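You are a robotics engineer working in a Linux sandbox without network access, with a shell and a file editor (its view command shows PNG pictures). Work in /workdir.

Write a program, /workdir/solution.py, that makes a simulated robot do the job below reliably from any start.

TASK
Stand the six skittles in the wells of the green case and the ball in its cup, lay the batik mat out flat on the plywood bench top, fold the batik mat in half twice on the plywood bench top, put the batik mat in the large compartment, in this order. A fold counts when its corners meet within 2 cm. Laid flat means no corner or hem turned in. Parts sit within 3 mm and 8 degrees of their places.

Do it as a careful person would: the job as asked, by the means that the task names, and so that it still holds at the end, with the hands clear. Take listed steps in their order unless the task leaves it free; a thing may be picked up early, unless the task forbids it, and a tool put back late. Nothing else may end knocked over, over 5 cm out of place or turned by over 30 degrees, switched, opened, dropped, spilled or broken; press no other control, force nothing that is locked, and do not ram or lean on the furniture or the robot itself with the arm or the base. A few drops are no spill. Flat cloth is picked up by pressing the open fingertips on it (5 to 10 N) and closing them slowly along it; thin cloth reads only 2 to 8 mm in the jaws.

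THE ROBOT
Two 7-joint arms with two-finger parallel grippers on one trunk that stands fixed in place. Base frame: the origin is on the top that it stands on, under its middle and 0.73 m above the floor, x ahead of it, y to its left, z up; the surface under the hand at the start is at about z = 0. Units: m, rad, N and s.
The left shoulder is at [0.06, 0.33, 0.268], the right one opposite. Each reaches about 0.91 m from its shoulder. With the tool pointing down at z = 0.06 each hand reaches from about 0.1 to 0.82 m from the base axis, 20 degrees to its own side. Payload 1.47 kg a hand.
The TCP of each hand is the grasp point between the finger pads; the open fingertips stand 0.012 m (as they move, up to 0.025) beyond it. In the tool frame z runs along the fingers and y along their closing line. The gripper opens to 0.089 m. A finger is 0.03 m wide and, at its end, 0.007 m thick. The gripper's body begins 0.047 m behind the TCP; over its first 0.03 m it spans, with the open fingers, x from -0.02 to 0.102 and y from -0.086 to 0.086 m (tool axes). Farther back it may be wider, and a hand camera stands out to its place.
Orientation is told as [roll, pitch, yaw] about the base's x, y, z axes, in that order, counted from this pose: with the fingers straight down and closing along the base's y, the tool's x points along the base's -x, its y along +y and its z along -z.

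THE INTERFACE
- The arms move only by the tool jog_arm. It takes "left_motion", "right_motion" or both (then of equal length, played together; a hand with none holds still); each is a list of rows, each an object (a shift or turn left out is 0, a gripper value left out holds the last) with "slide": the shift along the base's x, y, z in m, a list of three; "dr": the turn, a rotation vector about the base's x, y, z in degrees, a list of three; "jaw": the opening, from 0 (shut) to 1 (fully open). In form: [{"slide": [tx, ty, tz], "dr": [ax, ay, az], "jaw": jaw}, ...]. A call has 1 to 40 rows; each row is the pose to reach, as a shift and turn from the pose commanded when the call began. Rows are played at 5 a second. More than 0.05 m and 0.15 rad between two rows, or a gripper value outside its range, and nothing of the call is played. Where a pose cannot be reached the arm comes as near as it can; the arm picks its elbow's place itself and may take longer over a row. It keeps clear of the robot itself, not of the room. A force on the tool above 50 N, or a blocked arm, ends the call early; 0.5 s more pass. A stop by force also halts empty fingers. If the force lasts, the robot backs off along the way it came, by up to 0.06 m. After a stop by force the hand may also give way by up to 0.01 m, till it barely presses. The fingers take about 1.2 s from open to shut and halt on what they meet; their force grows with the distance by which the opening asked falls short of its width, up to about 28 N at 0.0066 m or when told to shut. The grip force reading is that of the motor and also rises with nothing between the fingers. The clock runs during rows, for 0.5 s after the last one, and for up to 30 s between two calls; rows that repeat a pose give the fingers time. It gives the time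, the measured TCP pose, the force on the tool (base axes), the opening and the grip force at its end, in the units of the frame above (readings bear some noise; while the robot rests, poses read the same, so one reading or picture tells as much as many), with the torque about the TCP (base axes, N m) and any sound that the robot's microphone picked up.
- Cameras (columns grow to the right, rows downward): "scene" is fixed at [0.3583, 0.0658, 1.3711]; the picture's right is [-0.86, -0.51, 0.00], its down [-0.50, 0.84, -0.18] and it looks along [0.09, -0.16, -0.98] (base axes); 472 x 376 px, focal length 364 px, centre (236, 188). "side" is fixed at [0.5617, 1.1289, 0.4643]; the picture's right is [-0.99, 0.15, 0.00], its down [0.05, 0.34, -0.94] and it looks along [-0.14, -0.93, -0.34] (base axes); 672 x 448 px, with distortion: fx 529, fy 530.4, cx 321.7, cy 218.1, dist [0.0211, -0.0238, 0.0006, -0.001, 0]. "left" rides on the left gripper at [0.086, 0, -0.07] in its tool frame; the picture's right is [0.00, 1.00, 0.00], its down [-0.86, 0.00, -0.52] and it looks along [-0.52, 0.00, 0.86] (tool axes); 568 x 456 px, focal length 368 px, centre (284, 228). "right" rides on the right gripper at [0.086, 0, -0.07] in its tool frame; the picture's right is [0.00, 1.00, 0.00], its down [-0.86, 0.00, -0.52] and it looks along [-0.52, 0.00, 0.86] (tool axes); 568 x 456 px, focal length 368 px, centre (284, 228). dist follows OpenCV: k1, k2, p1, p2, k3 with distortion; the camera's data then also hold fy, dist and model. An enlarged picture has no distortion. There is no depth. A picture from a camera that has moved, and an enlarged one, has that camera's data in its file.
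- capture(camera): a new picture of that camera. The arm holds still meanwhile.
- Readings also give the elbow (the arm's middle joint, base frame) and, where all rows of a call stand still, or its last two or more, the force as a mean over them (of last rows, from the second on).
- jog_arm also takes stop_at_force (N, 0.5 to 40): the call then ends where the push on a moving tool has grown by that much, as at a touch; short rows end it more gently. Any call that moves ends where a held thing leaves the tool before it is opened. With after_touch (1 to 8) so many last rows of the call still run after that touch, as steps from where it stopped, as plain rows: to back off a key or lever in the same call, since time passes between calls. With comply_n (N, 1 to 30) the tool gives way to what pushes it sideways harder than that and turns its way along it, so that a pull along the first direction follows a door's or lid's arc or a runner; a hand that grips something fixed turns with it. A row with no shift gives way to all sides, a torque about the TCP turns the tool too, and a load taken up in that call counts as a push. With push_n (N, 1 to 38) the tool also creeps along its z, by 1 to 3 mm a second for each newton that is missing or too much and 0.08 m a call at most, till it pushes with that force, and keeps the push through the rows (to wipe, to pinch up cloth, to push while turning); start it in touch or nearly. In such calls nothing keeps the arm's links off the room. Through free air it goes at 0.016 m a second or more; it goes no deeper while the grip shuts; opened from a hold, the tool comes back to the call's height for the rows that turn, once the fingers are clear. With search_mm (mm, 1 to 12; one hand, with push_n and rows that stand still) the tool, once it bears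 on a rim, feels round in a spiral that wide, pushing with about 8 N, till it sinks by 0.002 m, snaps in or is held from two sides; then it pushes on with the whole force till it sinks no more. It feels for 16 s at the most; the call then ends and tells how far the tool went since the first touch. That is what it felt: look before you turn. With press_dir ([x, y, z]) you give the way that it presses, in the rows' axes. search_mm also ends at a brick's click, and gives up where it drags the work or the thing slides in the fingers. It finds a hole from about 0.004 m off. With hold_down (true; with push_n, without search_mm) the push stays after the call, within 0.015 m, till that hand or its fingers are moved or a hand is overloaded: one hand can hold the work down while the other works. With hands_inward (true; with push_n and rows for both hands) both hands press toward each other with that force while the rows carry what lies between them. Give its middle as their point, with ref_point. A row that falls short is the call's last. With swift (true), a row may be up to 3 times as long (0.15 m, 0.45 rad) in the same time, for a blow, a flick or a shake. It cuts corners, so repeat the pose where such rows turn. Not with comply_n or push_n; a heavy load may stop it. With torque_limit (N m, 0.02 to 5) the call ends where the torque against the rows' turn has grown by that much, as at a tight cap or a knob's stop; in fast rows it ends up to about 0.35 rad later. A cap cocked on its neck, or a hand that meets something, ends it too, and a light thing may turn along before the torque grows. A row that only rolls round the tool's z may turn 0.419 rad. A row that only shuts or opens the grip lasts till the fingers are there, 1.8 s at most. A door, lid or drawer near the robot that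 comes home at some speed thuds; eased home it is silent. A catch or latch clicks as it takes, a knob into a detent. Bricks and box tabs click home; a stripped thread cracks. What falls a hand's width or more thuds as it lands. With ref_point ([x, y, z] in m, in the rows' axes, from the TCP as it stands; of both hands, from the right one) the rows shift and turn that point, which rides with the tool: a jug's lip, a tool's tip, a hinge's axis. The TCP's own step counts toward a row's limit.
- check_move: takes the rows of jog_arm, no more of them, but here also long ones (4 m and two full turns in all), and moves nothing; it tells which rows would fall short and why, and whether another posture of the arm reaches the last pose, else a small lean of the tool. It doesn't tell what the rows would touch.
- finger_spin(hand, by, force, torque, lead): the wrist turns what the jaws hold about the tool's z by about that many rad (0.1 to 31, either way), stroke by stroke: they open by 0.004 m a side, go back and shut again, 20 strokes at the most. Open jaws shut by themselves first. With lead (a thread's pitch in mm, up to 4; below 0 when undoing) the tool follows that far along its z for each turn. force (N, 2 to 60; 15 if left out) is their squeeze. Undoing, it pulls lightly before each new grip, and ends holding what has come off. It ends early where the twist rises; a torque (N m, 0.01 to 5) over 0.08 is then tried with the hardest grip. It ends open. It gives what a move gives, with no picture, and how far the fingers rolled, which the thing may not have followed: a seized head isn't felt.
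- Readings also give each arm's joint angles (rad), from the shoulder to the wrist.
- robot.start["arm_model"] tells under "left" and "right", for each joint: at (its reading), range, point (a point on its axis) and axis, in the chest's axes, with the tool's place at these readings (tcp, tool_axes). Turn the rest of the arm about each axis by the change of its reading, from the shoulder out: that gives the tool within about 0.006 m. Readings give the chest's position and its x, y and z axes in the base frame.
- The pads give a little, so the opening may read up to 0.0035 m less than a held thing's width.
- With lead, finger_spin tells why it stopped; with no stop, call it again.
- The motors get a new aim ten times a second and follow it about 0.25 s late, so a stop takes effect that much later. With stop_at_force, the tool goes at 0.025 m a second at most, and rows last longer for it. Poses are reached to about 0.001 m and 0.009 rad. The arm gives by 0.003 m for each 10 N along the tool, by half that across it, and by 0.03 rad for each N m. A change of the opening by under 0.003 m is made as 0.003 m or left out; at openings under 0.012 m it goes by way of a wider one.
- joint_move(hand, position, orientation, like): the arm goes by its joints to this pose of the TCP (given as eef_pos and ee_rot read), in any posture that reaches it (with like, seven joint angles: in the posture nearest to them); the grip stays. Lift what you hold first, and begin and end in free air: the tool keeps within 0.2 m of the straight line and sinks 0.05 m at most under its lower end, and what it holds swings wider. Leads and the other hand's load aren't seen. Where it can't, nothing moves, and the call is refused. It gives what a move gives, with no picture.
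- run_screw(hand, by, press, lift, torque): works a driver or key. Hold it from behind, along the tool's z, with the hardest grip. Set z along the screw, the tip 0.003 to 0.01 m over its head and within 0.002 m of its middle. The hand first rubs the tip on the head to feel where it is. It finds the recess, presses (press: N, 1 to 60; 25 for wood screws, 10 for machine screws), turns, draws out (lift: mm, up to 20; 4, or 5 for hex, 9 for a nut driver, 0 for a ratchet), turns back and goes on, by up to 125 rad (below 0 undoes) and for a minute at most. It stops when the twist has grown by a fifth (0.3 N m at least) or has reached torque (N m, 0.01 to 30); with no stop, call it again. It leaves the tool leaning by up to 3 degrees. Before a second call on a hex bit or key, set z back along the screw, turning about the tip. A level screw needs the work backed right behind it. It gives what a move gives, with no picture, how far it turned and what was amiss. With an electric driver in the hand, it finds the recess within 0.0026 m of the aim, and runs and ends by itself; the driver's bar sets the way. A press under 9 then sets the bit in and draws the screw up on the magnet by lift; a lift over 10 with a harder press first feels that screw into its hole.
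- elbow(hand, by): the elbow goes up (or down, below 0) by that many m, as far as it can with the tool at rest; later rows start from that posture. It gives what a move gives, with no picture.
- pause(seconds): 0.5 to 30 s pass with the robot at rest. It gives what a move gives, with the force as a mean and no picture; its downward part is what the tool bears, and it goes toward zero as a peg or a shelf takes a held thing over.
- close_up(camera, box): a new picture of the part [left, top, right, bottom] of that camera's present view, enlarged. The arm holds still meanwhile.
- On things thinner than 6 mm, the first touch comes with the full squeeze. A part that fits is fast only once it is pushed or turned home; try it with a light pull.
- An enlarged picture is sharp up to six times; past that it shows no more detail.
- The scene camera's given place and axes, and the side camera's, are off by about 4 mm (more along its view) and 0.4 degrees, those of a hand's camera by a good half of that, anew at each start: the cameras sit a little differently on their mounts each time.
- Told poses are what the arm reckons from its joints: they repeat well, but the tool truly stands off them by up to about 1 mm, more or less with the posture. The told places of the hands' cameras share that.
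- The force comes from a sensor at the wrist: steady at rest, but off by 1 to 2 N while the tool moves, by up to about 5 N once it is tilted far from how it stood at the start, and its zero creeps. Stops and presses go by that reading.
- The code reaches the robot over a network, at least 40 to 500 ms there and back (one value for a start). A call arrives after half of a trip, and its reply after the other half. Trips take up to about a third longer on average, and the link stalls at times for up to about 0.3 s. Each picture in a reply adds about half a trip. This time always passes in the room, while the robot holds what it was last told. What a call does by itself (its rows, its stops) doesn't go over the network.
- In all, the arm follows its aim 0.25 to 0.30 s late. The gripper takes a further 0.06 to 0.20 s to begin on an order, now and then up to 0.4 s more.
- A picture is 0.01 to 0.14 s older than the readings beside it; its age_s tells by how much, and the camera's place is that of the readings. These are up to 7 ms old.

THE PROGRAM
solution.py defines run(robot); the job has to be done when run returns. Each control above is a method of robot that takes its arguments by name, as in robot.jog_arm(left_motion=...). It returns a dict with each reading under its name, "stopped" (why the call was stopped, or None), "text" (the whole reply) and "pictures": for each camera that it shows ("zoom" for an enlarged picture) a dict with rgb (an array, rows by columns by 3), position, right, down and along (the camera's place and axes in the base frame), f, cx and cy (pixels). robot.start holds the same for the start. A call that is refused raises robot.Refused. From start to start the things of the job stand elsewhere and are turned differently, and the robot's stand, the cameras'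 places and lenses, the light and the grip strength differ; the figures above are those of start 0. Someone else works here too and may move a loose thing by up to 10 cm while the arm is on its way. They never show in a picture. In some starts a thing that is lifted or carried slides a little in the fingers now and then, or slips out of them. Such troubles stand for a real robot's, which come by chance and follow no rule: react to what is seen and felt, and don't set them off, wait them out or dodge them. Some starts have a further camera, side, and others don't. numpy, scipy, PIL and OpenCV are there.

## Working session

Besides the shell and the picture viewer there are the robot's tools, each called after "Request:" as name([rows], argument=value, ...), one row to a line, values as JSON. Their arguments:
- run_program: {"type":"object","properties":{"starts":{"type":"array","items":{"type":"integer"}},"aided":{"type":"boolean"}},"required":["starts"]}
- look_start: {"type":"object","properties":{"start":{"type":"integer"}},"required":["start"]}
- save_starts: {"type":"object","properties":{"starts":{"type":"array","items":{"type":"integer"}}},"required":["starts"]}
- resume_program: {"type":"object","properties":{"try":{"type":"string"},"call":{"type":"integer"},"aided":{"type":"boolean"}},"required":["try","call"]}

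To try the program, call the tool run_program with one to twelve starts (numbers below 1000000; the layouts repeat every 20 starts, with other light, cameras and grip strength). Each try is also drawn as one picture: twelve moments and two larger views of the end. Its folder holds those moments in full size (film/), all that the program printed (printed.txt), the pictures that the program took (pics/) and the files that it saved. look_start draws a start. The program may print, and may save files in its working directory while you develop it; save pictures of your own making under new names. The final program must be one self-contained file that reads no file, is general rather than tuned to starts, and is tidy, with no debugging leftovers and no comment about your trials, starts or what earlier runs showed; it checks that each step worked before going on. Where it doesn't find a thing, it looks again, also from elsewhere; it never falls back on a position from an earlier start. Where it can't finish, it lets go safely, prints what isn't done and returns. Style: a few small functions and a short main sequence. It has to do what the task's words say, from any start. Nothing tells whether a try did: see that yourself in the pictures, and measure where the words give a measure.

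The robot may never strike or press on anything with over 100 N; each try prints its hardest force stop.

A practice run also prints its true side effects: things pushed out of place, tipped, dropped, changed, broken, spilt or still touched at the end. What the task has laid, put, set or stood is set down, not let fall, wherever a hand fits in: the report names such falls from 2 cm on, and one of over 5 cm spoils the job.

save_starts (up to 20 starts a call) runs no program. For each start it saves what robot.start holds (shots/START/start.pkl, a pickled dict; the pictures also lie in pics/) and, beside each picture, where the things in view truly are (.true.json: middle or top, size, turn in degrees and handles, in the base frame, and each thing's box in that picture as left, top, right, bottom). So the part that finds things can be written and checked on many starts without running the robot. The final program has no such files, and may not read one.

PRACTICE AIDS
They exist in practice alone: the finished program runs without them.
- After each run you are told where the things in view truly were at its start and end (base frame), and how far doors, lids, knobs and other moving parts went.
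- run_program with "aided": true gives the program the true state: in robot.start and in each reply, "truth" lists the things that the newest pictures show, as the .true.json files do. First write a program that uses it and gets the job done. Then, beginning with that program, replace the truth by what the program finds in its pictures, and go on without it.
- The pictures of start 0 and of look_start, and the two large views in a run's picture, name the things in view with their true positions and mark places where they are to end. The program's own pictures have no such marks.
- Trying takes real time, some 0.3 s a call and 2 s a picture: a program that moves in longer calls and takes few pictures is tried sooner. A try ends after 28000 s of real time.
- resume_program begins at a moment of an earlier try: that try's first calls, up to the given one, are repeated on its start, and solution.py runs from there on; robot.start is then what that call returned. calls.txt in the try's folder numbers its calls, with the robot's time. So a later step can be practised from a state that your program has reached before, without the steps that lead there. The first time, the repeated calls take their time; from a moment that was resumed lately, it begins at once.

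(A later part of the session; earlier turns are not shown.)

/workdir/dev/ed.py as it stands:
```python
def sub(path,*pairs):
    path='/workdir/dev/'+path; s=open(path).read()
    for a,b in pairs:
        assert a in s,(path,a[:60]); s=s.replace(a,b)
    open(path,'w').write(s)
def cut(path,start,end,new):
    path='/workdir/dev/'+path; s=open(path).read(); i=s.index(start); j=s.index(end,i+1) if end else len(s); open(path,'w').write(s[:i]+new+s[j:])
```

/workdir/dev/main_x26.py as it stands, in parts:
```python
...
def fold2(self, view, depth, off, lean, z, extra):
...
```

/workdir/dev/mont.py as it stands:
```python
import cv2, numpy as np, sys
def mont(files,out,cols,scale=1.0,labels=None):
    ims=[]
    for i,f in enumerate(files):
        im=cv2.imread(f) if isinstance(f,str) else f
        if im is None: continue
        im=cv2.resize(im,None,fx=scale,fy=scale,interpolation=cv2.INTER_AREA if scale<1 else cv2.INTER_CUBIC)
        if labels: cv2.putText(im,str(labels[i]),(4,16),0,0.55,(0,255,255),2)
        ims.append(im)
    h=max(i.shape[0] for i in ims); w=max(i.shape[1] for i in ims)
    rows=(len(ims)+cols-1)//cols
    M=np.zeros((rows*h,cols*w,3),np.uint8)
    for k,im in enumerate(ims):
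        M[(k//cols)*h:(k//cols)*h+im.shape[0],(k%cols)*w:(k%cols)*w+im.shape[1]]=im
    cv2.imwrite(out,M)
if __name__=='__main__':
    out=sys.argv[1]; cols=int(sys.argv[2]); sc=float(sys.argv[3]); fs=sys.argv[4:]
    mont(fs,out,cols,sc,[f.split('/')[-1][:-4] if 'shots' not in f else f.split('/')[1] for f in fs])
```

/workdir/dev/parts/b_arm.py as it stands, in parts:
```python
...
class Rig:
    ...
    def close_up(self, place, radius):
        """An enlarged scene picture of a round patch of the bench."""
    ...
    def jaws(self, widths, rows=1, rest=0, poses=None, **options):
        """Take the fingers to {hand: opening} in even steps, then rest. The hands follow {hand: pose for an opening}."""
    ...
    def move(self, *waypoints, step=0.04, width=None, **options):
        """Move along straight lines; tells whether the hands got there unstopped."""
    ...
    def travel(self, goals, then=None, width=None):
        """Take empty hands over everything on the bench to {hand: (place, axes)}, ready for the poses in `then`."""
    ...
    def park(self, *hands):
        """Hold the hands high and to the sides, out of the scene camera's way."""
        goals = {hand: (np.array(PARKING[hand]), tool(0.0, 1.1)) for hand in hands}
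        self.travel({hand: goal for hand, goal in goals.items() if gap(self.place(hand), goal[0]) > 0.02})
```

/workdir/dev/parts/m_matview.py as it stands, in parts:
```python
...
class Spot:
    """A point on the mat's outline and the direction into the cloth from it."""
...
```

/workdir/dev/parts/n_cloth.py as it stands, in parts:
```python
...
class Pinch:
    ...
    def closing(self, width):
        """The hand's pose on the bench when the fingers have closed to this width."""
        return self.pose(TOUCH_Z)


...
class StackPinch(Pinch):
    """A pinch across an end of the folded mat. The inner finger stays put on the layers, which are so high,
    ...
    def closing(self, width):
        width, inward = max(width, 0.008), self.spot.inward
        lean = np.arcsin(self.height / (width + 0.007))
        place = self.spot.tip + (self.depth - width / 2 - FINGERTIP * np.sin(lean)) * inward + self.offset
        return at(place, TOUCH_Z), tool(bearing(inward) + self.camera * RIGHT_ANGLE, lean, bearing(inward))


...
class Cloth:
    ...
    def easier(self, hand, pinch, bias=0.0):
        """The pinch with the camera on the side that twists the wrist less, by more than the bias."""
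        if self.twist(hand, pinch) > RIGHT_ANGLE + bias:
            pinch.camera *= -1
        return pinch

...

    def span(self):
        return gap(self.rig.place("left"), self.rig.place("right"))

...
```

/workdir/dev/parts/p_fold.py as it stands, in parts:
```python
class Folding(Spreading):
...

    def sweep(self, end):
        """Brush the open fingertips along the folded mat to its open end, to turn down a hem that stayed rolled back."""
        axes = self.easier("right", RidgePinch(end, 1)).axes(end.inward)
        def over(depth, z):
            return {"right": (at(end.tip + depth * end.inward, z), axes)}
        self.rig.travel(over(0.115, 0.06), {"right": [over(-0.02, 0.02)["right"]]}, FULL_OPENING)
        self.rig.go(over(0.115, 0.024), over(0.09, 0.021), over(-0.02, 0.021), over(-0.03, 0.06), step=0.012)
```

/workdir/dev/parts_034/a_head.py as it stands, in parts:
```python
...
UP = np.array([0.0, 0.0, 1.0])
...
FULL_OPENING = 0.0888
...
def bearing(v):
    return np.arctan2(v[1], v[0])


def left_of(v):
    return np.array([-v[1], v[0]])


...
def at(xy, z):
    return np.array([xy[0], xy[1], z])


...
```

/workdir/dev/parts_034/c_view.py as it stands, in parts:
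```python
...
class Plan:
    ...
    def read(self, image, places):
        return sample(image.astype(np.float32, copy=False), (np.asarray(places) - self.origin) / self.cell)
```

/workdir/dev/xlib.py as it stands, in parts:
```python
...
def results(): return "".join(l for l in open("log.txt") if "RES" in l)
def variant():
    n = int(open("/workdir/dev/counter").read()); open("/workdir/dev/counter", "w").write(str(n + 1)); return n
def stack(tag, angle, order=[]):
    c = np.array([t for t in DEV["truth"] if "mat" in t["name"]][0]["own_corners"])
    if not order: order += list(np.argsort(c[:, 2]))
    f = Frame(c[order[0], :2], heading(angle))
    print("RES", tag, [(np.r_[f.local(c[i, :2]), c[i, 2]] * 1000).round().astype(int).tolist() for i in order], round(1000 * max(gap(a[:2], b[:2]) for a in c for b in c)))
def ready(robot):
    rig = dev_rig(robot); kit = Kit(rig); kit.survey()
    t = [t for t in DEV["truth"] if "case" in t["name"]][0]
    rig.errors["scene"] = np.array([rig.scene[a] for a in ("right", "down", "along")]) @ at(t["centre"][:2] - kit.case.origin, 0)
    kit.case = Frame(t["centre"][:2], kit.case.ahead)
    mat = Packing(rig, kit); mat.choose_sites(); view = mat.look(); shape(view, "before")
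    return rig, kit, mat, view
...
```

Request:
resume_program(try="027_start30", call=235, aided=true)

```text
start 30: the program ran to its end; ended at 478 s after 39 calls; force stops 0; side effects: none; picture: runs/064_start30/film.png
truly, at the start (base frame, m): green game case middle [0.667, 0.127, 0.012], turned 172.0 degrees; red ball middle [0.556, 0.092, 0.02], turned 172.0 degrees; wooden skittle middle [0.755, 0.11, 0.041], turned 172.0 degrees; wooden skittle middle [0.687, 0.114, 0.041], turned 172.0 degrees; wooden skittle middle [0.621, 0.128, 0.041], turned 172.0 degrees; wooden skittle middle [0.738, 0.021, 0.041], turned 172.0 degrees; wooden skittle middle [0.672, 0.036, 0.041], turned 172.0 degrees; wooden skittle middle [0.604, 0.04, 0.041], turned 172.0 degrees; batik mat middle [0.438, 0.165, 0.021], its own corners [[0.494, 0.091, 0.001], [0.332, 0.145, 0.001], [0.384, 0.111, 0.019], [0.538, 0.197, 0.001]], 22% lying open; plywood bench top top [0.546, -0.058, 0.0], turned -180.0 degrees; large compartment top [0.66, 0.079, 0.004], turned 172.0 degrees
truly, at the end (base frame, m): green game case middle [0.667, 0.127, 0.012], turned 172.0 degrees; red ball middle [0.577, 0.258, 0.024], turned -177.0 degrees; wooden skittle middle [0.787, 0.234, 0.041], turned 172.0 degrees; wooden skittle middle [0.748, 0.197, 0.041], turned 172.0 degrees; wooden skittle middle [0.678, 0.206, 0.041], turned 172.0 degrees; wooden skittle middle [0.609, 0.216, 0.041], turned 172.0 degrees; wooden skittle middle [0.649, 0.253, 0.041], turned 172.0 degrees; wooden skittle middle [0.718, 0.243, 0.041], turned 172.0 degrees; batik mat middle [0.354, 0.041, 0.006], its own corners [[0.367, 0.189, 0.006], [0.387, 0.128, 0.001], [0.395, 0.124,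 0.002], [0.383, 0.168, 0.008]], 28% lying open; plywood bench top top [0.546, -0.058, 0.0], turned -180.0 degrees; large compartment top [0.66, 0.079, 0.004], turned 172.0 degrees
RES (0.036, 0.015, 0, 0.075, 0.011)
RES held [[0, 0, 1], [7, 7, 2], [-54, 20, 64], [-39, 32, 77]] 62
RES raw [[0, 0, 2], [6, 6, 1], [5, 1, 16], [16, 1, 9]] 16
RES swept [[0, 0, 2], [7, 6, 1], [71, -2, 6], [45, -8, 8]] 71
```

```bash
cd /workdir; F=""; for r in 062 063 064; do F="$F $(ls runs/${r}_start30/pics/*zoom.png | tail -2)"; done; python3 dev/mont.py dev/m1.png 4 0.85 $F; tail -12 runs/064_start30/log.txt | cut -c1-200
```

```text
#27 t458.7 jog_a R [0.359 0.058 0.189] r[   0    0 -155] F[0.0, 0.3, 0.2] o45.5 c0.10 s0.4
#28 t461.3 joint R [ 0.5  -0.35  0.64] r[   0   63 -180] F[-0.3, -1.8, 1.0] o45.5 c0.06 s0.7
#29 pic {'camera': 'scene', 'box': [176, 222, 278, 304]}
RES raw [[0, 0, 2], [6, 6, 1], [5, 1, 16], [16, 1, 9]] 16
#30 t464.8 joint R [ 0.372 -0.011  0.19 ] r[  0   0 115] F[0.1, 0.5, 0.1] o45.5 c0.02 s0.8
#31 t466.1 elbow R [ 0.372 -0.01   0.19 ] r[  0   0 115] F[0.0, 0.3, 0.6] o45.5 c0.10 s0.5
#32 t467.6 jog_a R [ 0.372 -0.012  0.061] r[  0   0 115] F[0.1, 0.2, 0.3] o88.4 c0.07 s0.5
#33 t472.6 jog_a R [0.31  0.121 0.06 ] r[  0   0 115] F[0.0, 0.4, 0.2] o88.4 c0.03 s0.6
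#34 t474.1 jog_a R [0.31 0.12 0.19] r[  0   0 115] F[0.2, 0.1, 0.0] o88.4 c0.07 s0.5
#35 t477.8 joint R [ 0.5  -0.35  0.64] r[  0  63 180] F[-0.4, -2.0, 1.3] o88.4 c0.06 s0.7
#36 pic {'camera': 'scene', 'box': [176, 222, 278, 304]}
RES swept [[0, 0, 2], [7, 6, 1], [71, -2, 6], [45, -8, 8]] 71
```

View /workdir/dev/m1.png

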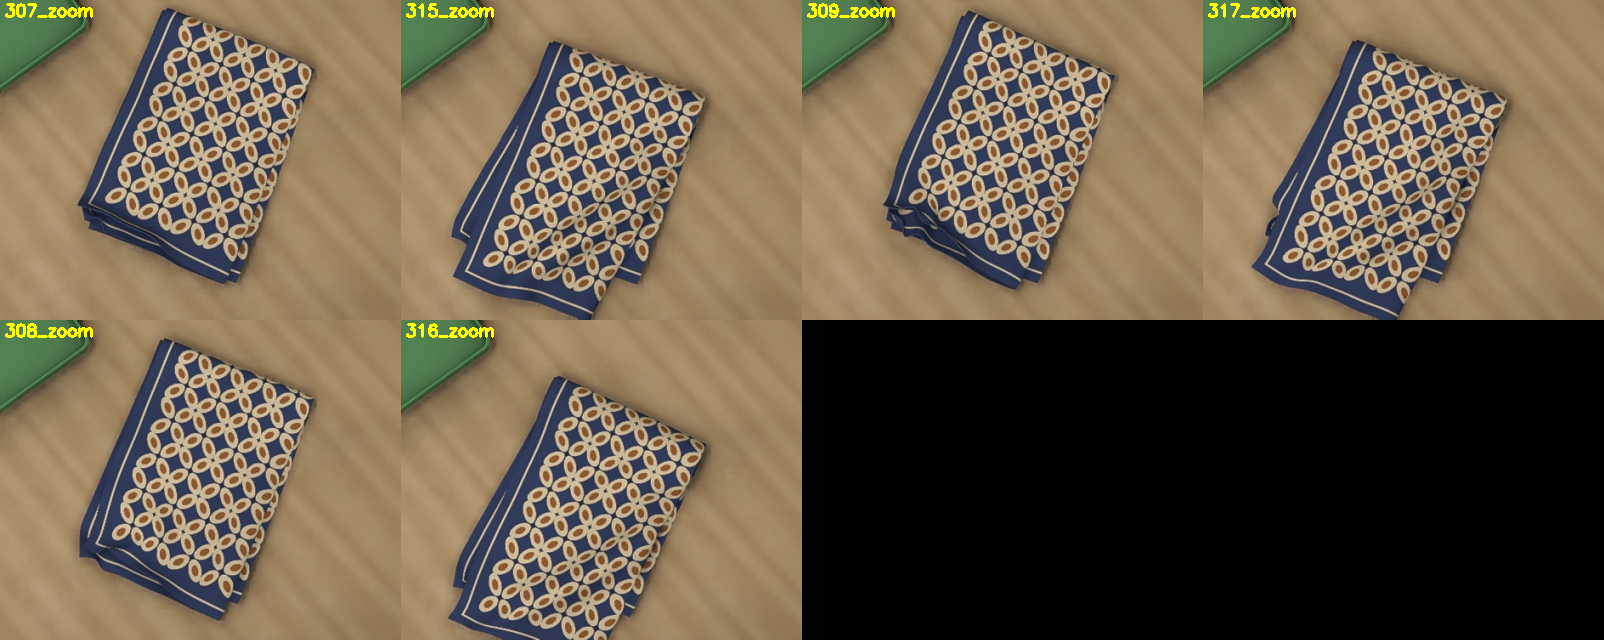

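```bash
cd /workdir; for d in runs/034_*; do echo $d; grep -E "^ +(step[123]|fold|once|twice|packed)[a-z0-9]* sides" $d/log.txt | sed -E 's/area.*true//' | cut -c1-200; done; grep -n "def fold_across" -A16 dev/parts_034/p_fold.py
```

```text
runs/034_start32
runs/034_start33
   step1 sides [143 412]  [[67, 203, 13], [69, -202, 7], [67, -205, 6], [63, 201, 2]] gaps [  3  12 404 406 406 408]
   step2 sides [144 204]  [[68, 94, 2], [70, 104, 6], [70, 100, 9], [66, 97, 1]] gaps [ 3  5  9  9 10 10]
   step3 sides [142 204]  [[-63, -91, 31], [-62, -95, 38], [-65, -86, 39], [-66, -93, 32]] gaps [ 4  7  8  9  9 10]
   step3 sides [143 203]  [[-62, -91, 31], [-58, -90, 35], [-65, -77, 34], [-63, -94, 32]] gaps [ 3  6  7 14 15 17]
   step3 sides [143 204]  [[-62, -91, 31], [-58, -90, 35], [-64, -78, 34], [-63, -94, 32]] gaps [ 3  6  7 14 14 16]
   step3 sides [143 204]  [[-62, -91, 31], [-57, -90, 35], [-64, -78, 34], [-63, -94, 32]] gaps [ 3  6  7 14 14 16]
   step3 sides [142 204]  [[-61, -92, 31], [-57, -90, 35], [-64, -78, 34], [-63, -94, 32]] gaps [ 3  5  7 14 14 16]
   step3 sides [142 204]  [[-61, -92, 31], [-58, -90, 35], [-64, -78, 34], [-63, -94, 32]] gaps [ 3  5  7 14 14 16]
   step3 sides [143 203]  [[-61, -91, 31], [-58, -90, 35], [-64, -78, 34], [-64, -93, 32]] gaps [ 3  5  7 14 14 16]
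   step3 sides [143 204]  [[-61, -91, 31], [-58, -90, 35], [-65, -78, 34], [-64, -93, 32]] gaps [ 3  5  7 14 14 16]
   step3 sides [142 204]  [[-61, -92, 31], [-58, -90, 35], [-64, -78, 34], [-63, -94, 32]] gaps [ 3  5  7 14 14 16]
   step3 sides [142 204]  [[-61, -91, 31], [-58, -90, 35], [-65, -77, 34], [-64, -93, 32]] gaps [ 3  5  7 14 14 16]
   step3 sides [143 204]  [[-61, -92, 31], [-58, -90, 35], [-64, -78, 34], [-63, -94, 32]] gaps [ 3  5  7 14 14 16]
   step3 sides [143 204]  [[-61, -91, 31], [-58, -90, 35], [-64, -78, 34], [-63, -93, 32]] gaps [ 3  5  7 14 14 16]
   step3 sides [143 204]  [[-61, -91, 31], [-57, -90, 35], [-65, -78, 34], [-64, -93, 32]] gaps [ 3  6  8 14 15 16]
   step3 sides [143 204]  [[-61, -91, 31], [-57, -90, 35], [-64, -78, 34], [-64, -93, 32]] gaps [ 3  6  8 14 15 16]
   step3 sides [143 203]  [[-61, -91, 31], [-57, -90, 35], [-65, -78, 34], [-64, -93, 32]] gaps [ 3  6  8 14 15 16]
   step3 sides [143 204]  [[-61, -92, 31], [-57, -91, 35], [-64, -78, 34], [-63, -94, 32]] gaps [ 3  6  8 14 15 16]
   step3 sides [143 204]  [[-61, -92, 31], [-57, -91, 35], [-64, -78, 34], [-63, -94, 32]] gaps [ 3  6  7 14 15 17]
   step3 sides [143 203]  [[-61, -91, 31], [-57, -90, 35], [-65, -77, 34], [-63, -94, 32]] gaps [ 3  6  7 14 15 17]
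   step3 sides [143 204]  [[-61, -91, 31], [-57, -90, 35], [-64, -78, 34], [-63, -94, 32]] gaps [ 3  6  7 14 15 17]
   step3 sides [143 204]  [[-61, -92, 31], [-57, -91, 35], [-64, -78, 34], [-62, -94, 32]] gaps [ 3  6  7 14 15 17]
runs/034_start34
runs/034_start35
   step1 sides [144 413]  [[71, -198, 8], [62, 204, 9], [65, 211, 1], [65, -204, 2]] gaps [ 10  11 402 408 408 414]
   step2 sides [145 203]  [[72, 98, 21], [65, 96, 8], [68, 104, 1], [67, 96, 24]] gaps [ 7 11 15 16 21 24]
   step3 sides [146 206]  [[68, 92, 25], [64, 93, 14], [69, 103, 5], [68, 82, 22]] gaps [10 12 14 14 23 27]
   step3 sides [146 206]  [[67, 92, 25], [64, 93, 14], [69, 103, 5], [67, 82, 22]] gaps [10 12 14 14 23 27]
   step3 sides [146 206]  [[68, 92, 25], [64, 93, 14], [69, 103, 5], [68, 82, 22]] gaps [10 12 14 14 23 27]
   step3 sides [146 205]  [[68, 92, 25], [64, 93, 14], [69, 103, 5], [68, 82, 22]] gaps [10 12 14 14 23 27]
   step3 sides [146 206]  [[68, 92, 25], [64, 93, 14], [69, 103, 5], [68, 82, 22]] gaps [10 12 14 14 23 27]
   step3 sides [146 206]  [[68, 92, 25], [64, 93, 14], [69, 103, 5], [68, 82, 22]] gaps [10 12 14 14 23 27]
   step3 sides [146 206]  [[67, 92, 25], [64, 93, 14], [69, 103, 5], [67, 82, 22]] gaps [10 12 14 14 23 27]
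   step3 sides [146 205]  [[68, 92, 25], [64, 93, 14], [69, 103, 5], [68, 82, 22]] gaps [10 12 14 14 23 27]
   step3 sides [146 205]  [[68, 92, 25], [64, 93, 14], [69, 103, 5], [68, 82, 22]] gaps [10 12 14 14 23 27]
   step3 sides [146 205]  [[68, 92, 25], [64, 93, 14], [69, 103, 5], [68, 82, 22]] gaps [10 12 14 14 23 27]
   step3 sides [146 205]  [[68, 92, 25], [64, 93, 14], [69, 103, 5], [68, 82, 22]] gaps [10 12 14 14 23 27]
   step3 sides [146 206]  [[68, 92, 25], [64, 93, 14], [69, 103, 5], [68, 82, 22]] gaps [10 12 14 14 23 27]
   step3 sides [146 205]  [[68, 92, 25], [64, 93, 14], [69, 103, 5], [68, 82, 22]] gaps [10 12 14 14 23 27]
   step3 sides [146 206]  [[68, 92, 25], [64, 93, 14], [69, 103, 5], [68, 82, 22]] gaps [10 12 14 14 23 27]
   step3 sides [146 206]  [[68, 92, 25], [64, 93, 14], [69, 103, 5], [68, 82, 22]] gaps [10 12 14 14 23 27]
   step3 sides [146 206]  [[68, 92, 25], [64, 93, 14], [69, 103, 5], [68, 82, 22]] gaps [10 12 14 14 23 27]
   step3 sides [146 206]  [[68, 92, 25], [64, 93, 14], [69, 103, 5], [68, 82, 22]] gaps [10 12 14 14 23 27]
   step3 sides [146 206]  [[68, 92, 25], [64, 93, 14], [69, 103, 5], [68, 82, 22]] gaps [10 12 14 14 23 27]
   step3 sides [146 206]  [[67, 92, 25], [64, 93, 14], [69, 103, 5], [67, 82, 22]] gaps [10 12 14 14 23 27]
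   step3 sides [146 206]  [[68, 92, 25], [64, 93, 14], [69, 103, 5], [68, 82, 22]] gaps [10 12 14 14 23 27]
runs/034_start36
   step1 sides [145 413]  [[71, 201, 1], [62, -200, 12], [69, -210, 3], [66, 209, 1]] gaps [  9  15 401 409 411 419]
   step2 sides [144 206]  [[72, 84, 2], [63, 97, 1], [61, 100, 15], [68, 94, 1]] gaps [ 5 11 14 15 16 23]
   step3 sides [147 204]  [[71, 91, 7], [64, 98, 7], [72, 82, 17], [68, 100, 5]] gaps [ 5  9 10 13 21 22]
runs/034_start37
   step1 sides [144 416]  [[66, 208, 2], [67, -202, 2], [64, -213, 4], [65, 204, 1]] gaps [  4  11 406 410 417 421]
   step2 sides [147 207]  [[70, 91, 2], [71, 97, 12], [67, 102, 14], [69, 89, 1]] gaps [ 3  7 12 14 16 18]
   step3 sides [158 209]  [[62, 105, 7], [63, 102, 17], [80, 84, 15], [61, 104, 5]] gaps [ 2 10 12 26 29 30]
runs/034_start38
runs/034_start39
   step1 sides [144 413]  [[71, 206, 1], [70, -203, 2], [67, -205, 2], [66, 211, 1]] gaps [  4   7 409 411 414 416]
   step2 sides [144 200]  [[73, 95, 1], [67, 108, 17], [57, 97, 9], [67, 101, 1]] gaps [ 9 13 17 17 18 21]
   step3 sides [146 206]  [[73, 95, 6], [69, 96, 20], [62, 88, 13], [68, 102, 5]] gaps [ 9 13 14 15 17 18]
   step3 sides [146 206]  [[72, 96, 6], [69, 96, 20], [62, 88, 13], [67, 103, 5]] gaps [ 9 13 14 15 17 18]
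   step3 sides [146 206]  [[72, 96, 6], [69, 96, 20], [62, 88, 13], [67, 103, 5]] gaps [ 9 13 14 15 17 18]
   step3 sides [147 206]  [[72, 96, 6], [69, 96, 20], [62, 88, 13], [67, 103, 5]] gaps [ 9 13 14 15 17 18]
   step3 sides [146 206]  [[72, 95, 6], [69, 96, 20], [62, 88, 13], [68, 102, 5]] gaps [ 9 13 14 15 17 18]
   step3 sides [146 206]  [[72, 96, 6], [69, 96, 20], [62, 88, 13], [67, 103, 5]] gaps [ 9 13 14 15 17 18]
   step3 sides [147 206]  [[73, 95, 6], [70, 96, 20], [62, 88, 13], [68, 102, 5]] gaps [ 9 13 14 15 17 18]
   step3 sides [146 206]  [[72, 96, 6], [69, 96, 20], [62, 88, 13], [67, 103, 5]] gaps [ 9 13 14 15 17 18]
   step3 sides [146 206]  [[72, 96, 6], [69, 96, 20], [62, 88, 13], [67, 103, 5]] gaps [ 9 13 14 15 17 18]
   step3 sides [147 206]  [[73, 95, 6], [70, 96, 20], [62, 88, 13], [68, 102, 5]] gaps [ 9 13 14 15 17 18]
   step3 sides [147 206]  [[73, 96, 6], [70, 96, 20], [62, 88, 13], [68, 103, 5]] gaps [ 9 13 14 15 17 18]
   step3 sides [146 206]  [[72, 96, 6], [69, 96, 20], [62, 88, 13], [67, 103, 5]] gaps [ 9 13 14 15 17 18]
   step3 sides [147 206]  [[73, 95, 6], [70, 96, 20], [62, 88, 13], [68, 102, 5]] gaps [ 9 13 14 15 17 18]
   step3 sides [146 206]  [[72, 96, 6], [69, 96, 20], [62, 88, 13], [67, 103, 5]] gaps [ 9 13 14 15 17 18]
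   step3 sides [147 206]  [[72, 96, 6], [69, 96, 20], [62, 88, 13], [67, 103, 5]] gaps [ 9 13 14 15 17 18]
   step3 sides [147 206]  [[73, 95, 6], [69, 96, 20], [62, 88, 13], [68, 102, 5]] gaps [ 9 13 14 15 17 18]
   step3 sides [147 206]  [[72, 96, 6], [69, 96, 20], [62, 88, 13], [67, 103, 5]] gaps [ 9 13 14 15 17 18]
   step3 sides [147 206]  [[73, 95, 6], [70, 96, 20], [62, 88, 13], [68, 102, 5]] gaps [ 9 13 14 15 17 18]
   step3 sides [147 206]  [[73, 96, 6], [70, 96, 20], [62, 88, 13], [68, 103, 5]] gaps [ 9 13 14 15 17 18]
   step3 sides [147 206]  [[72, 96, 6], [69, 96, 20], [62, 88, 13], [67, 103, 5]] gaps [ 9 13 14 15 17 18]
   step3 sides [146 206]  [[72, 96, 6], [69, 96, 20], [62, 88, 13], [68, 103, 5]] gaps [ 9 13 14 15 17 18]
runs/034_start40
   step1 sides [144 414]  [[67, 208, 3], [65, -197, 3], [66, -209, 3], [67, 209, 1]] gaps [  2  13 405 405 417 418]
   step2 sides [146 206]  [[69, 94, 3], [68, 99, 11], [71, 104, 15], [70, 96, 1]] gaps [ 3  7  9 11 16 16]
   step3 sides [150 207]  [[65, 98, 7], [62, 95, 16], [76, 85, 15], [66, 102, 5]] gaps [ 4 10 14 17 19 22]
runs/034_start41
   step1 sides [143 415]  [[68, 211, 2], [71, -200, 2], [64, -208, 9], [67, 203, 1]] gaps [  7  13 404 411 412 419]
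   step2 sides [144 202]  [[72, 102, 2], [32, 96, 5], [66, 98, 17], [70, 95, 1]] gaps [ 7 17 17 36 38 40]
   step3 sides [147 209]  [[69, 103, 6], [28, 91, 9], [79, 83, 11], [67, 102, 5]] gaps [ 3 23 23 40 43 51]
runs/034_start43
   step1 sides [142 414]  [[58, -208, 2], [64, 198, 10], [62, 213, 1], [55, -206, 1]] gaps [  4  17 405 406 419 420]
   step2 sides [146 204]  [[67, 107, 13], [67, 86, 9], [64, 99, 1], [-7, 40, 9]] gaps [ 14  16  21  87  93 100]
   step3 sides [145 205]  [[-67, -102, 21], [-70, -92, 14], [-72, -103, 5], [8, -24, 10]] gaps [ 13  14  17 103 109 113]
runs/034_start45
   step1 sides [146 412]  [[67, 210, 1], [64, -206, 1], [69, -210, 12], [68, 199, 7]] gaps [ 13  13 405 409 416 421]
   step2 sides [147 201]  [[68, 94, 1], [71, 12, 11], [74, 100, 1], [69, 84, 6]] gaps [ 9 11 17 73 83 89]
   step3 sides [145 210]  [[-67, -102, 5], [-62, -8, 12], [-71, -107, 8], [-67, -96, 9]] gaps [  7   7  11  89  95 100]
17:    def fold_across(self, view):
18-        """Turn the right end of the folded mat over onto its left end."""
19-        frame, (short, long) = self.sides(view)
20-        pinch = StackPinch(End(frame(0, -long), frame.left, short), -1, 0.032, 2)
21-        self.take({"right": pinch})
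22-        start, target = self.rig.place("right")[:2], End(pinch.spot.tip + 2 * long * frame.left, -frame.left, short)
23-        def arc(*stations):
24-            end = target.tip + (pinch.depth + 0.011) * target.inward + 0.005 * frame.ahead
25-            return ({"right": (at(start + share * (end - start), z), None)} for share, z in stations)
26-        self.carry(*arc((0.2, 0.11), (0.5, 0.17), (0.7, 0.16)), step=0.025)
27-        target = self.look_from("right", target, MatView.match_end)
28-        self.carry(*arc((0.9, 0.11), (1.0, 0.07)), step=0.02)
29-        zoom(self.rig, "scene", at(frame(0, 0.05), 0), 0.2); self.rig.picture("right"); true_mat("held")
30-        self.let_go("right")
```

```bash
cd /workdir; python3 - <<'E'
exec(open('dev/ed.py').read())
cut('parts/p_fold.py','    def sweep(self, end):',None,'')
s=open('dev/parts/p_fold.py').read().rstrip()+'\n'; open('dev/parts/p_fold.py','w').write(s)
sub('parts/n_cloth.py',('''    def span(self):''','''    def iron(self, hand, spot, height=-0.003, depth=0.085):
        """Pin the cloth with one finger and open the other out over its hem, to turn down what stands up or lies rolled back."""
        rig, pinch = self.rig, self.easier(hand, StackPinch(spot, 1, depth))
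        pinch.height = height
        place, axes = pinch.closing(0.012)
        rig.travel({hand: (at(place, 0.06), axes)}, {hand: [pinch.closing(width) for width in (0.012, FULL_OPENING)]}, 0.012)
        rig.move({hand: (place + 0.004 * UP, axes)}, stop_at_force=10)
        rig.jaws({hand: 0.012}, rest=4, push_n=7)
        rig.jaws({hand: FULL_OPENING}, 24, 2, {hand: pinch.closing}, push_n=7)
        rig.move({hand: (at(rig.place(hand), 0.06), None)})

    def span(self):'''))
E
cat > dev/main_x27.py <<'E'
exec(open("/workdir/dev/main_x26.py").read().split("def work")[0])
def work(robot):
    rig, kit, mat, view = ready(robot)
    V = [((0.036, 0.02, 0, 0.075, 0.011), -0.003), ((0.036, 0.02, 0, 0.075, 0.011), -0.001)]
    v, h = V[variant() % len(V)]; print("RES", v, h)
    end = fold2(mat, view, *v); a = bearing(-end.inward)
    def snap(tag):
        rig.park("right"); rig.close_up(end.tip + 0.1 * end.inward, 0.14); stack(tag, a)
    snap("raw")
    for side in (0.05, -0.045):
        mat.iron("right", Spot(end.tip + side * left_of(end.inward), end.inward), h); snap("ironed")
    return results()
E
echo 0 > dev/counter; dev/mk.sh dev/main_x27.py; sed -n 305,312p runs/061_start30/calls.txt | cut -c1-150
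```

```text
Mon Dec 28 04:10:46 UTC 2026
305 522.7 s close_up
306 526.3 s joint_move
307 528.6 s jog_arm
308 530.9 s jog_arm
309 532.7 s jog_arm
310 534.3 s jog_arm
311 535.2 s jog_arm
312 536.8 s jog_arm
```

Request:
resume_program(try="027_start30", call=235, aided=true)

```text
start 30: the program ran to its end; ended at 500 s after 50 calls; force stops 0; side effects: none; picture: runs/065_start30/film.png
truly, at the start (base frame, m): green game case middle [0.667, 0.127, 0.012], turned 172.0 degrees; red ball middle [0.556, 0.092, 0.02], turned 172.0 degrees; wooden skittle middle [0.755, 0.11, 0.041], turned 172.0 degrees; wooden skittle middle [0.687, 0.114, 0.041], turned 172.0 degrees; wooden skittle middle [0.621, 0.128, 0.041], turned 172.0 degrees; wooden skittle middle [0.738, 0.021, 0.041], turned 172.0 degrees; wooden skittle middle [0.672, 0.036, 0.041], turned 172.0 degrees; wooden skittle middle [0.604, 0.04, 0.041], turned 172.0 degrees; batik mat middle [0.438, 0.165, 0.021], its own corners [[0.494, 0.091, 0.001], [0.332, 0.145, 0.001], [0.384, 0.111, 0.019], [0.538, 0.197, 0.001]], 22% lying open; plywood bench top top [0.546, -0.058, 0.0], turned -180.0 degrees; large compartment top [0.66, 0.079, 0.004], turned 172.0 degrees
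truly, at the end (base frame, m): green game case middle [0.667, 0.127, 0.012], turned 172.0 degrees; red ball middle [0.577, 0.258, 0.024], turned -177.0 degrees; wooden skittle middle [0.787, 0.234, 0.041], turned 172.0 degrees; wooden skittle middle [0.748, 0.197, 0.041], turned 172.0 degrees; wooden skittle middle [0.678, 0.206, 0.041], turned 172.0 degrees; wooden skittle middle [0.609, 0.216, 0.041], turned 172.0 degrees; wooden skittle middle [0.649, 0.253, 0.041], turned 172.0 degrees; wooden skittle middle [0.718, 0.243, 0.041], turned 172.0 degrees; batik mat middle [0.387, -0.011, 0.008], its own corners [[0.491, -0.035, 0.015], [0.38, 0.127, 0.002], [0.388, 0.125, 0.002], [0.369, 0.119, 0.01]], 30% lying open; plywood bench top top [0.546, -0.058, 0.0], turned -180.0 degrees; large compartment top [0.66, 0.079, 0.004], turned 172.0 degrees
RES (0.036, 0.02, 0, 0.075, 0.011) -0.003
RES held [[0, 0, 1], [-5, -6, 1], [-193, -33, 15], [-62, 24, 69]] 196
RES raw [[0, 0, 2], [-5, -6, 2], [-194, -32, 15], [-14, 22, 19]] 196
RES ironed [[0, 0, 1], [-5, -6, 1], [-194, -32, 15], [-3, 13, 10]] 196
RES ironed [[0, 0, 2], [-5, -6, 2], [-194, -32, 15], [-3, 13, 10]] 196
```

Request:
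resume_program(try="027_start30", call=235, aided=true)

```text
start 30: the program ran to its end; ended at 603 s after 104 calls; force stops 0; side effects: none; picture: runs/066_start30/film.png
truly, at the start (base frame, m): green game case middle [0.667, 0.127, 0.012], turned 172.0 degrees; red ball middle [0.556, 0.092, 0.02], turned 172.0 degrees; wooden skittle middle [0.755, 0.11, 0.041], turned 172.0 degrees; wooden skittle middle [0.687, 0.114, 0.041], turned 172.0 degrees; wooden skittle middle [0.621, 0.128, 0.041], turned 172.0 degrees; wooden skittle middle [0.738, 0.021, 0.041], turned 172.0 degrees; wooden skittle middle [0.672, 0.036, 0.041], turned 172.0 degrees; wooden skittle middle [0.604, 0.04, 0.041], turned 172.0 degrees; batik mat middle [0.438, 0.165, 0.021], its own corners [[0.494, 0.091, 0.001], [0.332, 0.145, 0.001], [0.384, 0.111, 0.019], [0.538, 0.197, 0.001]], 22% lying open; plywood bench top top [0.546, -0.058, 0.0], turned -180.0 degrees; large compartment top [0.66, 0.079, 0.004], turned 172.0 degrees
truly, at the end (base frame, m): green game case middle [0.667, 0.127, 0.012], turned 172.0 degrees; red ball middle [0.577, 0.258, 0.024], turned -177.0 degrees; wooden skittle middle [0.787, 0.234, 0.041], turned 172.0 degrees; wooden skittle middle [0.748, 0.197, 0.041], turned 172.0 degrees; wooden skittle middle [0.678, 0.206, 0.041], turned 172.0 degrees; wooden skittle middle [0.609, 0.216, 0.041], turned 172.0 degrees; wooden skittle middle [0.649, 0.253, 0.041], turned 172.0 degrees; wooden skittle middle [0.718, 0.243, 0.041], turned 172.0 degrees; batik mat middle [0.376, 0.001, 0.005], its own corners [[0.402, 0.113, 0.014], [0.399, 0.113, 0.001], [0.408, 0.109, 0.001], [0.39, 0.126, 0.008]], 27% lying open; plywood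 bench top top [0.546, -0.058, 0.0], turned -180.0 degrees; large compartment top [0.66, 0.079, 0.004], turned 172.0 degrees
RES (0.036, 0.02, 0, 0.075, 0.011) -0.001
RES held [[0, 0, 1], [6, 7, 2], [-66, 19, 60], [-67, 28, 80]] 76
RES raw [[0, 0, 2], [6, 7, 2], [-10, 10, 22], [9, 21, 18]] 23
RES ironed [[0, 0, 1], [7, 7, 1], [3, 9, 15], [22, 12, 7]] 25
RES ironed [[0, 0, 1], [7, 6, 1], [6, 4, 14], [23, 9, 8]] 25
```

```bash
cd /workdir; grep -E "level|take|jog_a" runs/065_start30/log.txt | head -22 | cut -c1-130; echo; grep -E "level|take|0.04[67]\]" runs/066_start30/log.txt | cut -c1-130 | head -60; F=""; for r in 065 066; do F="$F $(ls runs/${r}_start30/pics/*zoom.png | tail -3)"; done; python3 dev/mont.py dev/m1.png 3 0.85 $F
```

```text
#7 t423.8 jog_a R [ 0.511 -0.25   0.171] r[   0    0 -155] F[0.3, 0.2, 0.9] o40.3 c0.13 s0.6
   take right [ 0.499 -0.271] -> [ 0.493 -0.278] 115 0.0 False
#9 t425.8 jog_a R [ 0.505 -0.257  0.058] r[   0    0 -155] F[0.1, 0.5, 0.3] o45.5 c0.14 s0.6
#10 t427.7 jog_a R [ 0.505 -0.258  0.03 ] r[  -2    0 -155] F[0.4, 0.6, 0.4] o45.5 c0.14 s0.6
#11 t429.4 jog_a R [ 0.505 -0.258  0.024] r[  -2    0 -155] F[-2.7, -0.2, 8.1] o46.1 c0.14 s0.6
   level 0.04 2.2 0.0461
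#12 t431.2 jog_a R [ 0.505 -0.258  0.024] r[  -2    0 -155] F[-2.4, -0.4, 7.5] o46.1 c0.14 s0.6
   level -0.01 2.2 0.0461
#13 t433.0 jog_a R [ 0.505 -0.257  0.025] r[  -2    0 -155] F[-2.2, -0.5, 7.0] o46.1 c0.14 s0.6
   level -0.25 2.2 0.0461
#14 t434.8 jog_a R [ 0.505 -0.255  0.025] r[  -3    0 -155] F[-0.5, -2.3, 8.6] o36.4 c0.14 s0.6
   level -0.04 2.1 0.0364
#15 t436.6 jog_a R [ 0.503 -0.251  0.026] r[  -3    0 -155] F[-0.4, -1.3, 6.4] o30.1 c0.14 s0.6
   level -0.52 2.0 0.0301
#16 t438.3 jog_a R [ 0.501 -0.247  0.026] r[  -3    0 -155] F[-0.4, -1.0, 6.4] o21.2 c0.14 s0.6
#17 t440.5 jog_a R [ 0.499 -0.243  0.026] r[  -7    0 -155] F[-0.3, -1.6, 6.7] o9.5 c0.13 s0.5
#18 t441.5 jog_a R [ 0.497 -0.242  0.044] r[   0    0 -155] F[-0.2, 0.3, 0.4] o9.2 c0.15 s0.6
#19 t444.7 jog_a R [ 0.402 -0.031  0.16 ] r[   0    0 -155] F[0.1, 0.5, 0.0] o9.2 c0.05 s0.7
   take right [0.321 0.091] -> [0.319 0.096] -65 0.0 False
#21 t447.2 jog_a R [0.369 0.042 0.101] r[   0    0 -155] F[-0.2, 0.5, 0.2] o9.2 c0.03 s0.7
#23 t449.6 jog_a R [0.359 0.062 0.075] r[   0    0 -155] F[0.1, 0.2, 0.2] o9.2 c0.06 s0.5
#25 t451.9 jog_a R [0.359 0.063 0.075] r[   0    0 -155] F[0.1, 0.3, 0.2] o44.8 c0.06 s0.5

   take right [ 0.499 -0.271] -> [ 0.493 -0.278] 115 0.0 False
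   level -0.13 2.2 0.0461
   level -0.11 2.1 0.0461
   level -0.12 2.1 0.0461
   level -0.14 2.0 0.0376
   level 0.06 1.9 0.0292
   take right [ 0.493 -0.278] -> [ 0.497 -0.282] 115 0.0 False
   level 0.29 1.9 0.0491
   level -0.0 2.1 0.0488
   level -0.01 2.1 0.0488
   level -0.36 2.1 0.0403
   level 0.23 1.9 0.0308
   take right [ 0.497 -0.282] -> [ 0.5   -0.285] 115 0.0 False
   level 0.32 2.0 0.052
   level -0.33 2.2 0.052
   level -0.47 2.0 0.0517
   level 0.75 1.7 0.04
   level 0.3 2.2 0.0337
   take right [ 0.5   -0.285] -> [ 0.502 -0.288] 115 0.0 False
   level 0.11 2.4 0.0553
   level 0.04 2.4 0.0553
   level -0.16 2.4 0.0547
   level -0.28 2.3 0.0455
   level -0.03 2.2 0.036
   take right [ 0.502 -0.288] -> [ 0.503 -0.286] 115 0.0 False
   level -0.14 2.2 0.0583
   level -0.14 2.1 0.0583
   level -0.18 2.0 0.0583
   level 0.16 1.9 0.0481
   level -0.71 2.0 0.032
   take right [0.332 0.083] -> [0.333 0.078] -65 0.0 False
```

View /workdir/dev/m1.png

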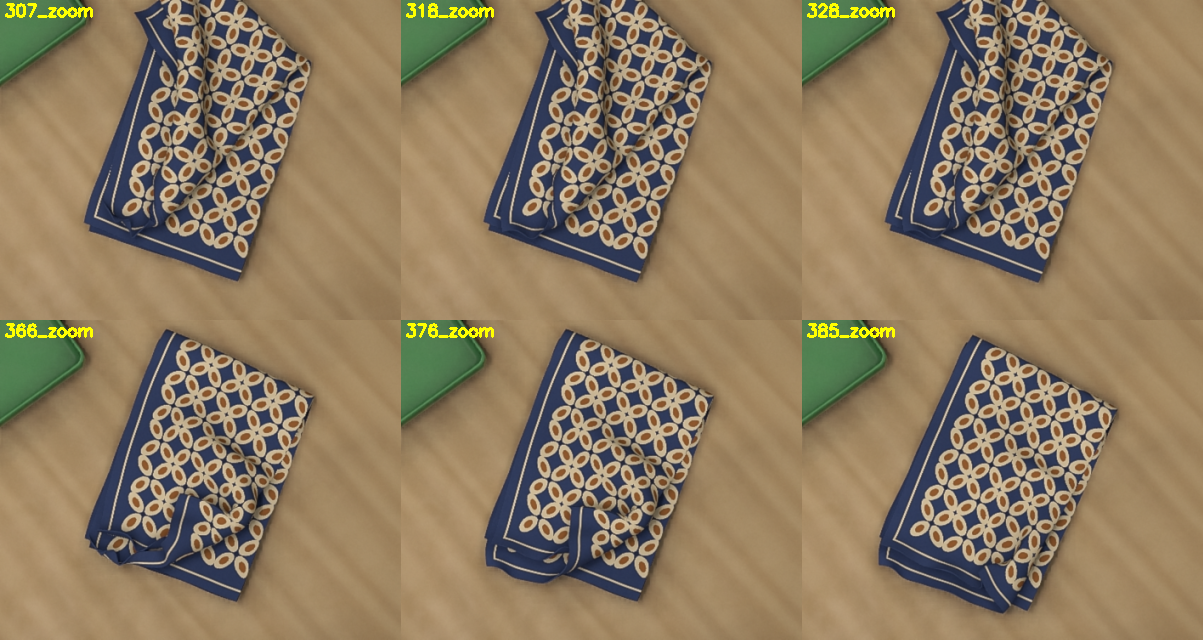

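```bash
cd /workdir; sed -n 10,62p runs/066_start30/log.txt | grep -v level | cut -c1-100; F=$(ls runs/066_start30/pics/*right.png | tail -8 | head -6); python3 dev/mont.py dev/m1.png 3 0.8 $F
```

```text
   CASE [0.667, 0.127, 0.012] 172.0
#3 pic {'camera': 'scene'}
   site [ 0.38 -0.11] 25.0 margin -0.0011837054044008255
   site [ 0.38 -0.01] 5.0 margin 0.05388804915158407
   site [ 0.36 -0.07] 5.0 margin 0.045913272457981366
#4 pic {'camera': 'scene'}
#5 pic {'camera': 'scene', 'box': [137, 163, 327, 314]}
    area 0.0582 whole True [([0.386, 0.125], -107, np.float32(1.0), True), ([0.554, -0.243], 159, np
   MAT  [[0.555, -0.249, 0.001], [0.377, 0.127, 0.001], [0.386, 0.126, 0.001], [0.553, -0.251, 0.006
   MAT before [[0.555, -0.249, 0.001], [0.377, 0.127, 0.001], [0.386, 0.126, 0.001], [0.553, -0.251,
   before sides [142 407] area 0.490 flaws [ 0  3 11  5] 8 bare 362 true [[60, -207, 1], [57, 209, 1
RES (0.036, 0.02, 0, 0.075, 0.011) -0.001
#6 t422.8 joint R [ 0.512 -0.249  0.189] r[   0    0 -155] F[0.1, 0.4, 0.1] o40.3 c0.13 s0.6
#7 t423.8 jog_a R [ 0.512 -0.25   0.171] r[   0    0 -155] F[0.2, 0.4, 0.7] o40.3 c0.13 s0.6
#8 pic {'camera': 'right'}
   take right [ 0.499 -0.271] -> [ 0.493 -0.278] 115 0.0 False
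#9 t425.7 jog_a R [ 0.505 -0.257  0.058] r[   0    0 -155] F[-0.1, 0.2, 0.3] o45.5 c0.14 s0.6
#10 t427.7 jog_a R [ 0.506 -0.257  0.03 ] r[  -2    0 -155] F[-0.1, 0.8, 0.2] o45.5 c0.14 s0.6
#11 t429.4 jog_a R [ 0.506 -0.258  0.024] r[  -2    0 -155] F[-2.4, 0.1, 8.0] o46.1 c0.14 s0.6
#12 t431.2 jog_a R [ 0.506 -0.258  0.024] r[  -2    0 -155] F[-2.3, -0.1, 7.4] o46.1 c0.14 s0.6
#13 t432.9 jog_a R [ 0.506 -0.258  0.024] r[  -2    0 -155] F[-2.2, -0.2, 7.5] o46.1 c0.14 s0.6
#14 t435.3 jog_a R [ 0.505 -0.253  0.025] r[  -3    0 -155] F[-0.1, 0.0, 7.5] o37.6 c0.14 s0.6
#15 t437.0 jog_a R [ 0.504 -0.251  0.026] r[  -3    0 -155] F[1.0, -1.4, 6.0] o29.2 c0.14 s0.6
#16 t438.8 jog_a R [ 0.502 -0.248  0.026] r[  -4    0 -155] F[0.1, -0.1, 8.4] o21.2 c0.14 s0.6
#17 t441.0 jog_a R [ 0.5   -0.243  0.026] r[  -7    1 -155] F[0.5, -0.5, 6.1] o5.2 c0.13 s0.5
#18 t442.4 jog_a R [ 0.498 -0.242  0.043] r[   0    0 -155] F[0.1, 0.6, 0.3] o3.6 c0.15 s0.6
#19 t444.6 jog_a R [ 0.498 -0.242  0.043] r[   0    0 -155] F[0.2, 0.5, 0.5] o45.5 c0.15 s0.6
#20 t446.1 jog_a R [ 0.497 -0.242  0.17 ] r[   0    0 -155] F[-0.1, 0.7, 0.1] o45.5 c0.13 s0.6
#21 pic {'camera': 'right'}
   take right [ 0.493 -0.278] -> [ 0.497 -0.282] 115 0.0 False
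#22 t448.1 jog_a R [ 0.509 -0.26   0.058] r[   0    0 -155] F[0.1, 0.4, 0.1] o48.4 c0.14 s0.6
#23 t450.0 jog_a R [ 0.509 -0.26   0.03 ] r[  -2    0 -155] F[0.1, 0.3, 0.0] o48.4 c0.13 s0.5
#24 t451.8 jog_a R [ 0.51  -0.26   0.024] r[  -2    0 -155] F[-3.0, 0.1, 8.6] o49.1 c0.13 s0.6
#25 t453.5 jog_a R [ 0.51  -0.26   0.024] r[  -2    0 -155] F[-2.2, -0.4, 7.3] o48.8 c0.13 s0.6
#26 t455.3 jog_a R [ 0.51  -0.26   0.024] r[  -2    0 -155] F[-2.2, -0.3, 7.3] o48.8 c0.13 s0.6
#27 t457.1 jog_a R [ 0.509 -0.257  0.025] r[  -2    0 -155] F[0.0, -2.0, 8.2] o40.3 c0.14 s0.5
#28 t458.8 jog_a R [ 0.507 -0.252  0.026] r[  -2    0 -155] F[0.3, -0.8, 7.6] o30.8 c0.14 s0.5
#29 t460.6 jog_a R [ 0.505 -0.25   0.026] r[  -3    0 -155] F[1.7, -1.6, 6.0] o22.9 c0.14 s0.5
#30 t467.6 jog_a R [ 0.502 -0.245  0.026] r[  -7    0 -155] F[-0.6, -1.2, 6.9] o6.5 c0.13 s0.5
#31 t469.1 jog_a R [ 0.501 -0.243  0.044] r[   0    0 -155] F[0.1, 0.3, 0.0] o3.2 c0.15 s0.5
#32 t471.2 jog_a R [ 0.501 -0.243  0.044] r[   0    0 -155] F[0.1, 0.1, 0.2] o48.4 c0.15 s0.5
#33 t472.8 jog_a R [ 0.501 -0.243  0.17 ] r[   0    0 -155] F[-0.2, 0.4, 0.3] o48.4 c0.13 s0.5
#34 pic {'camera': 'right'}
```

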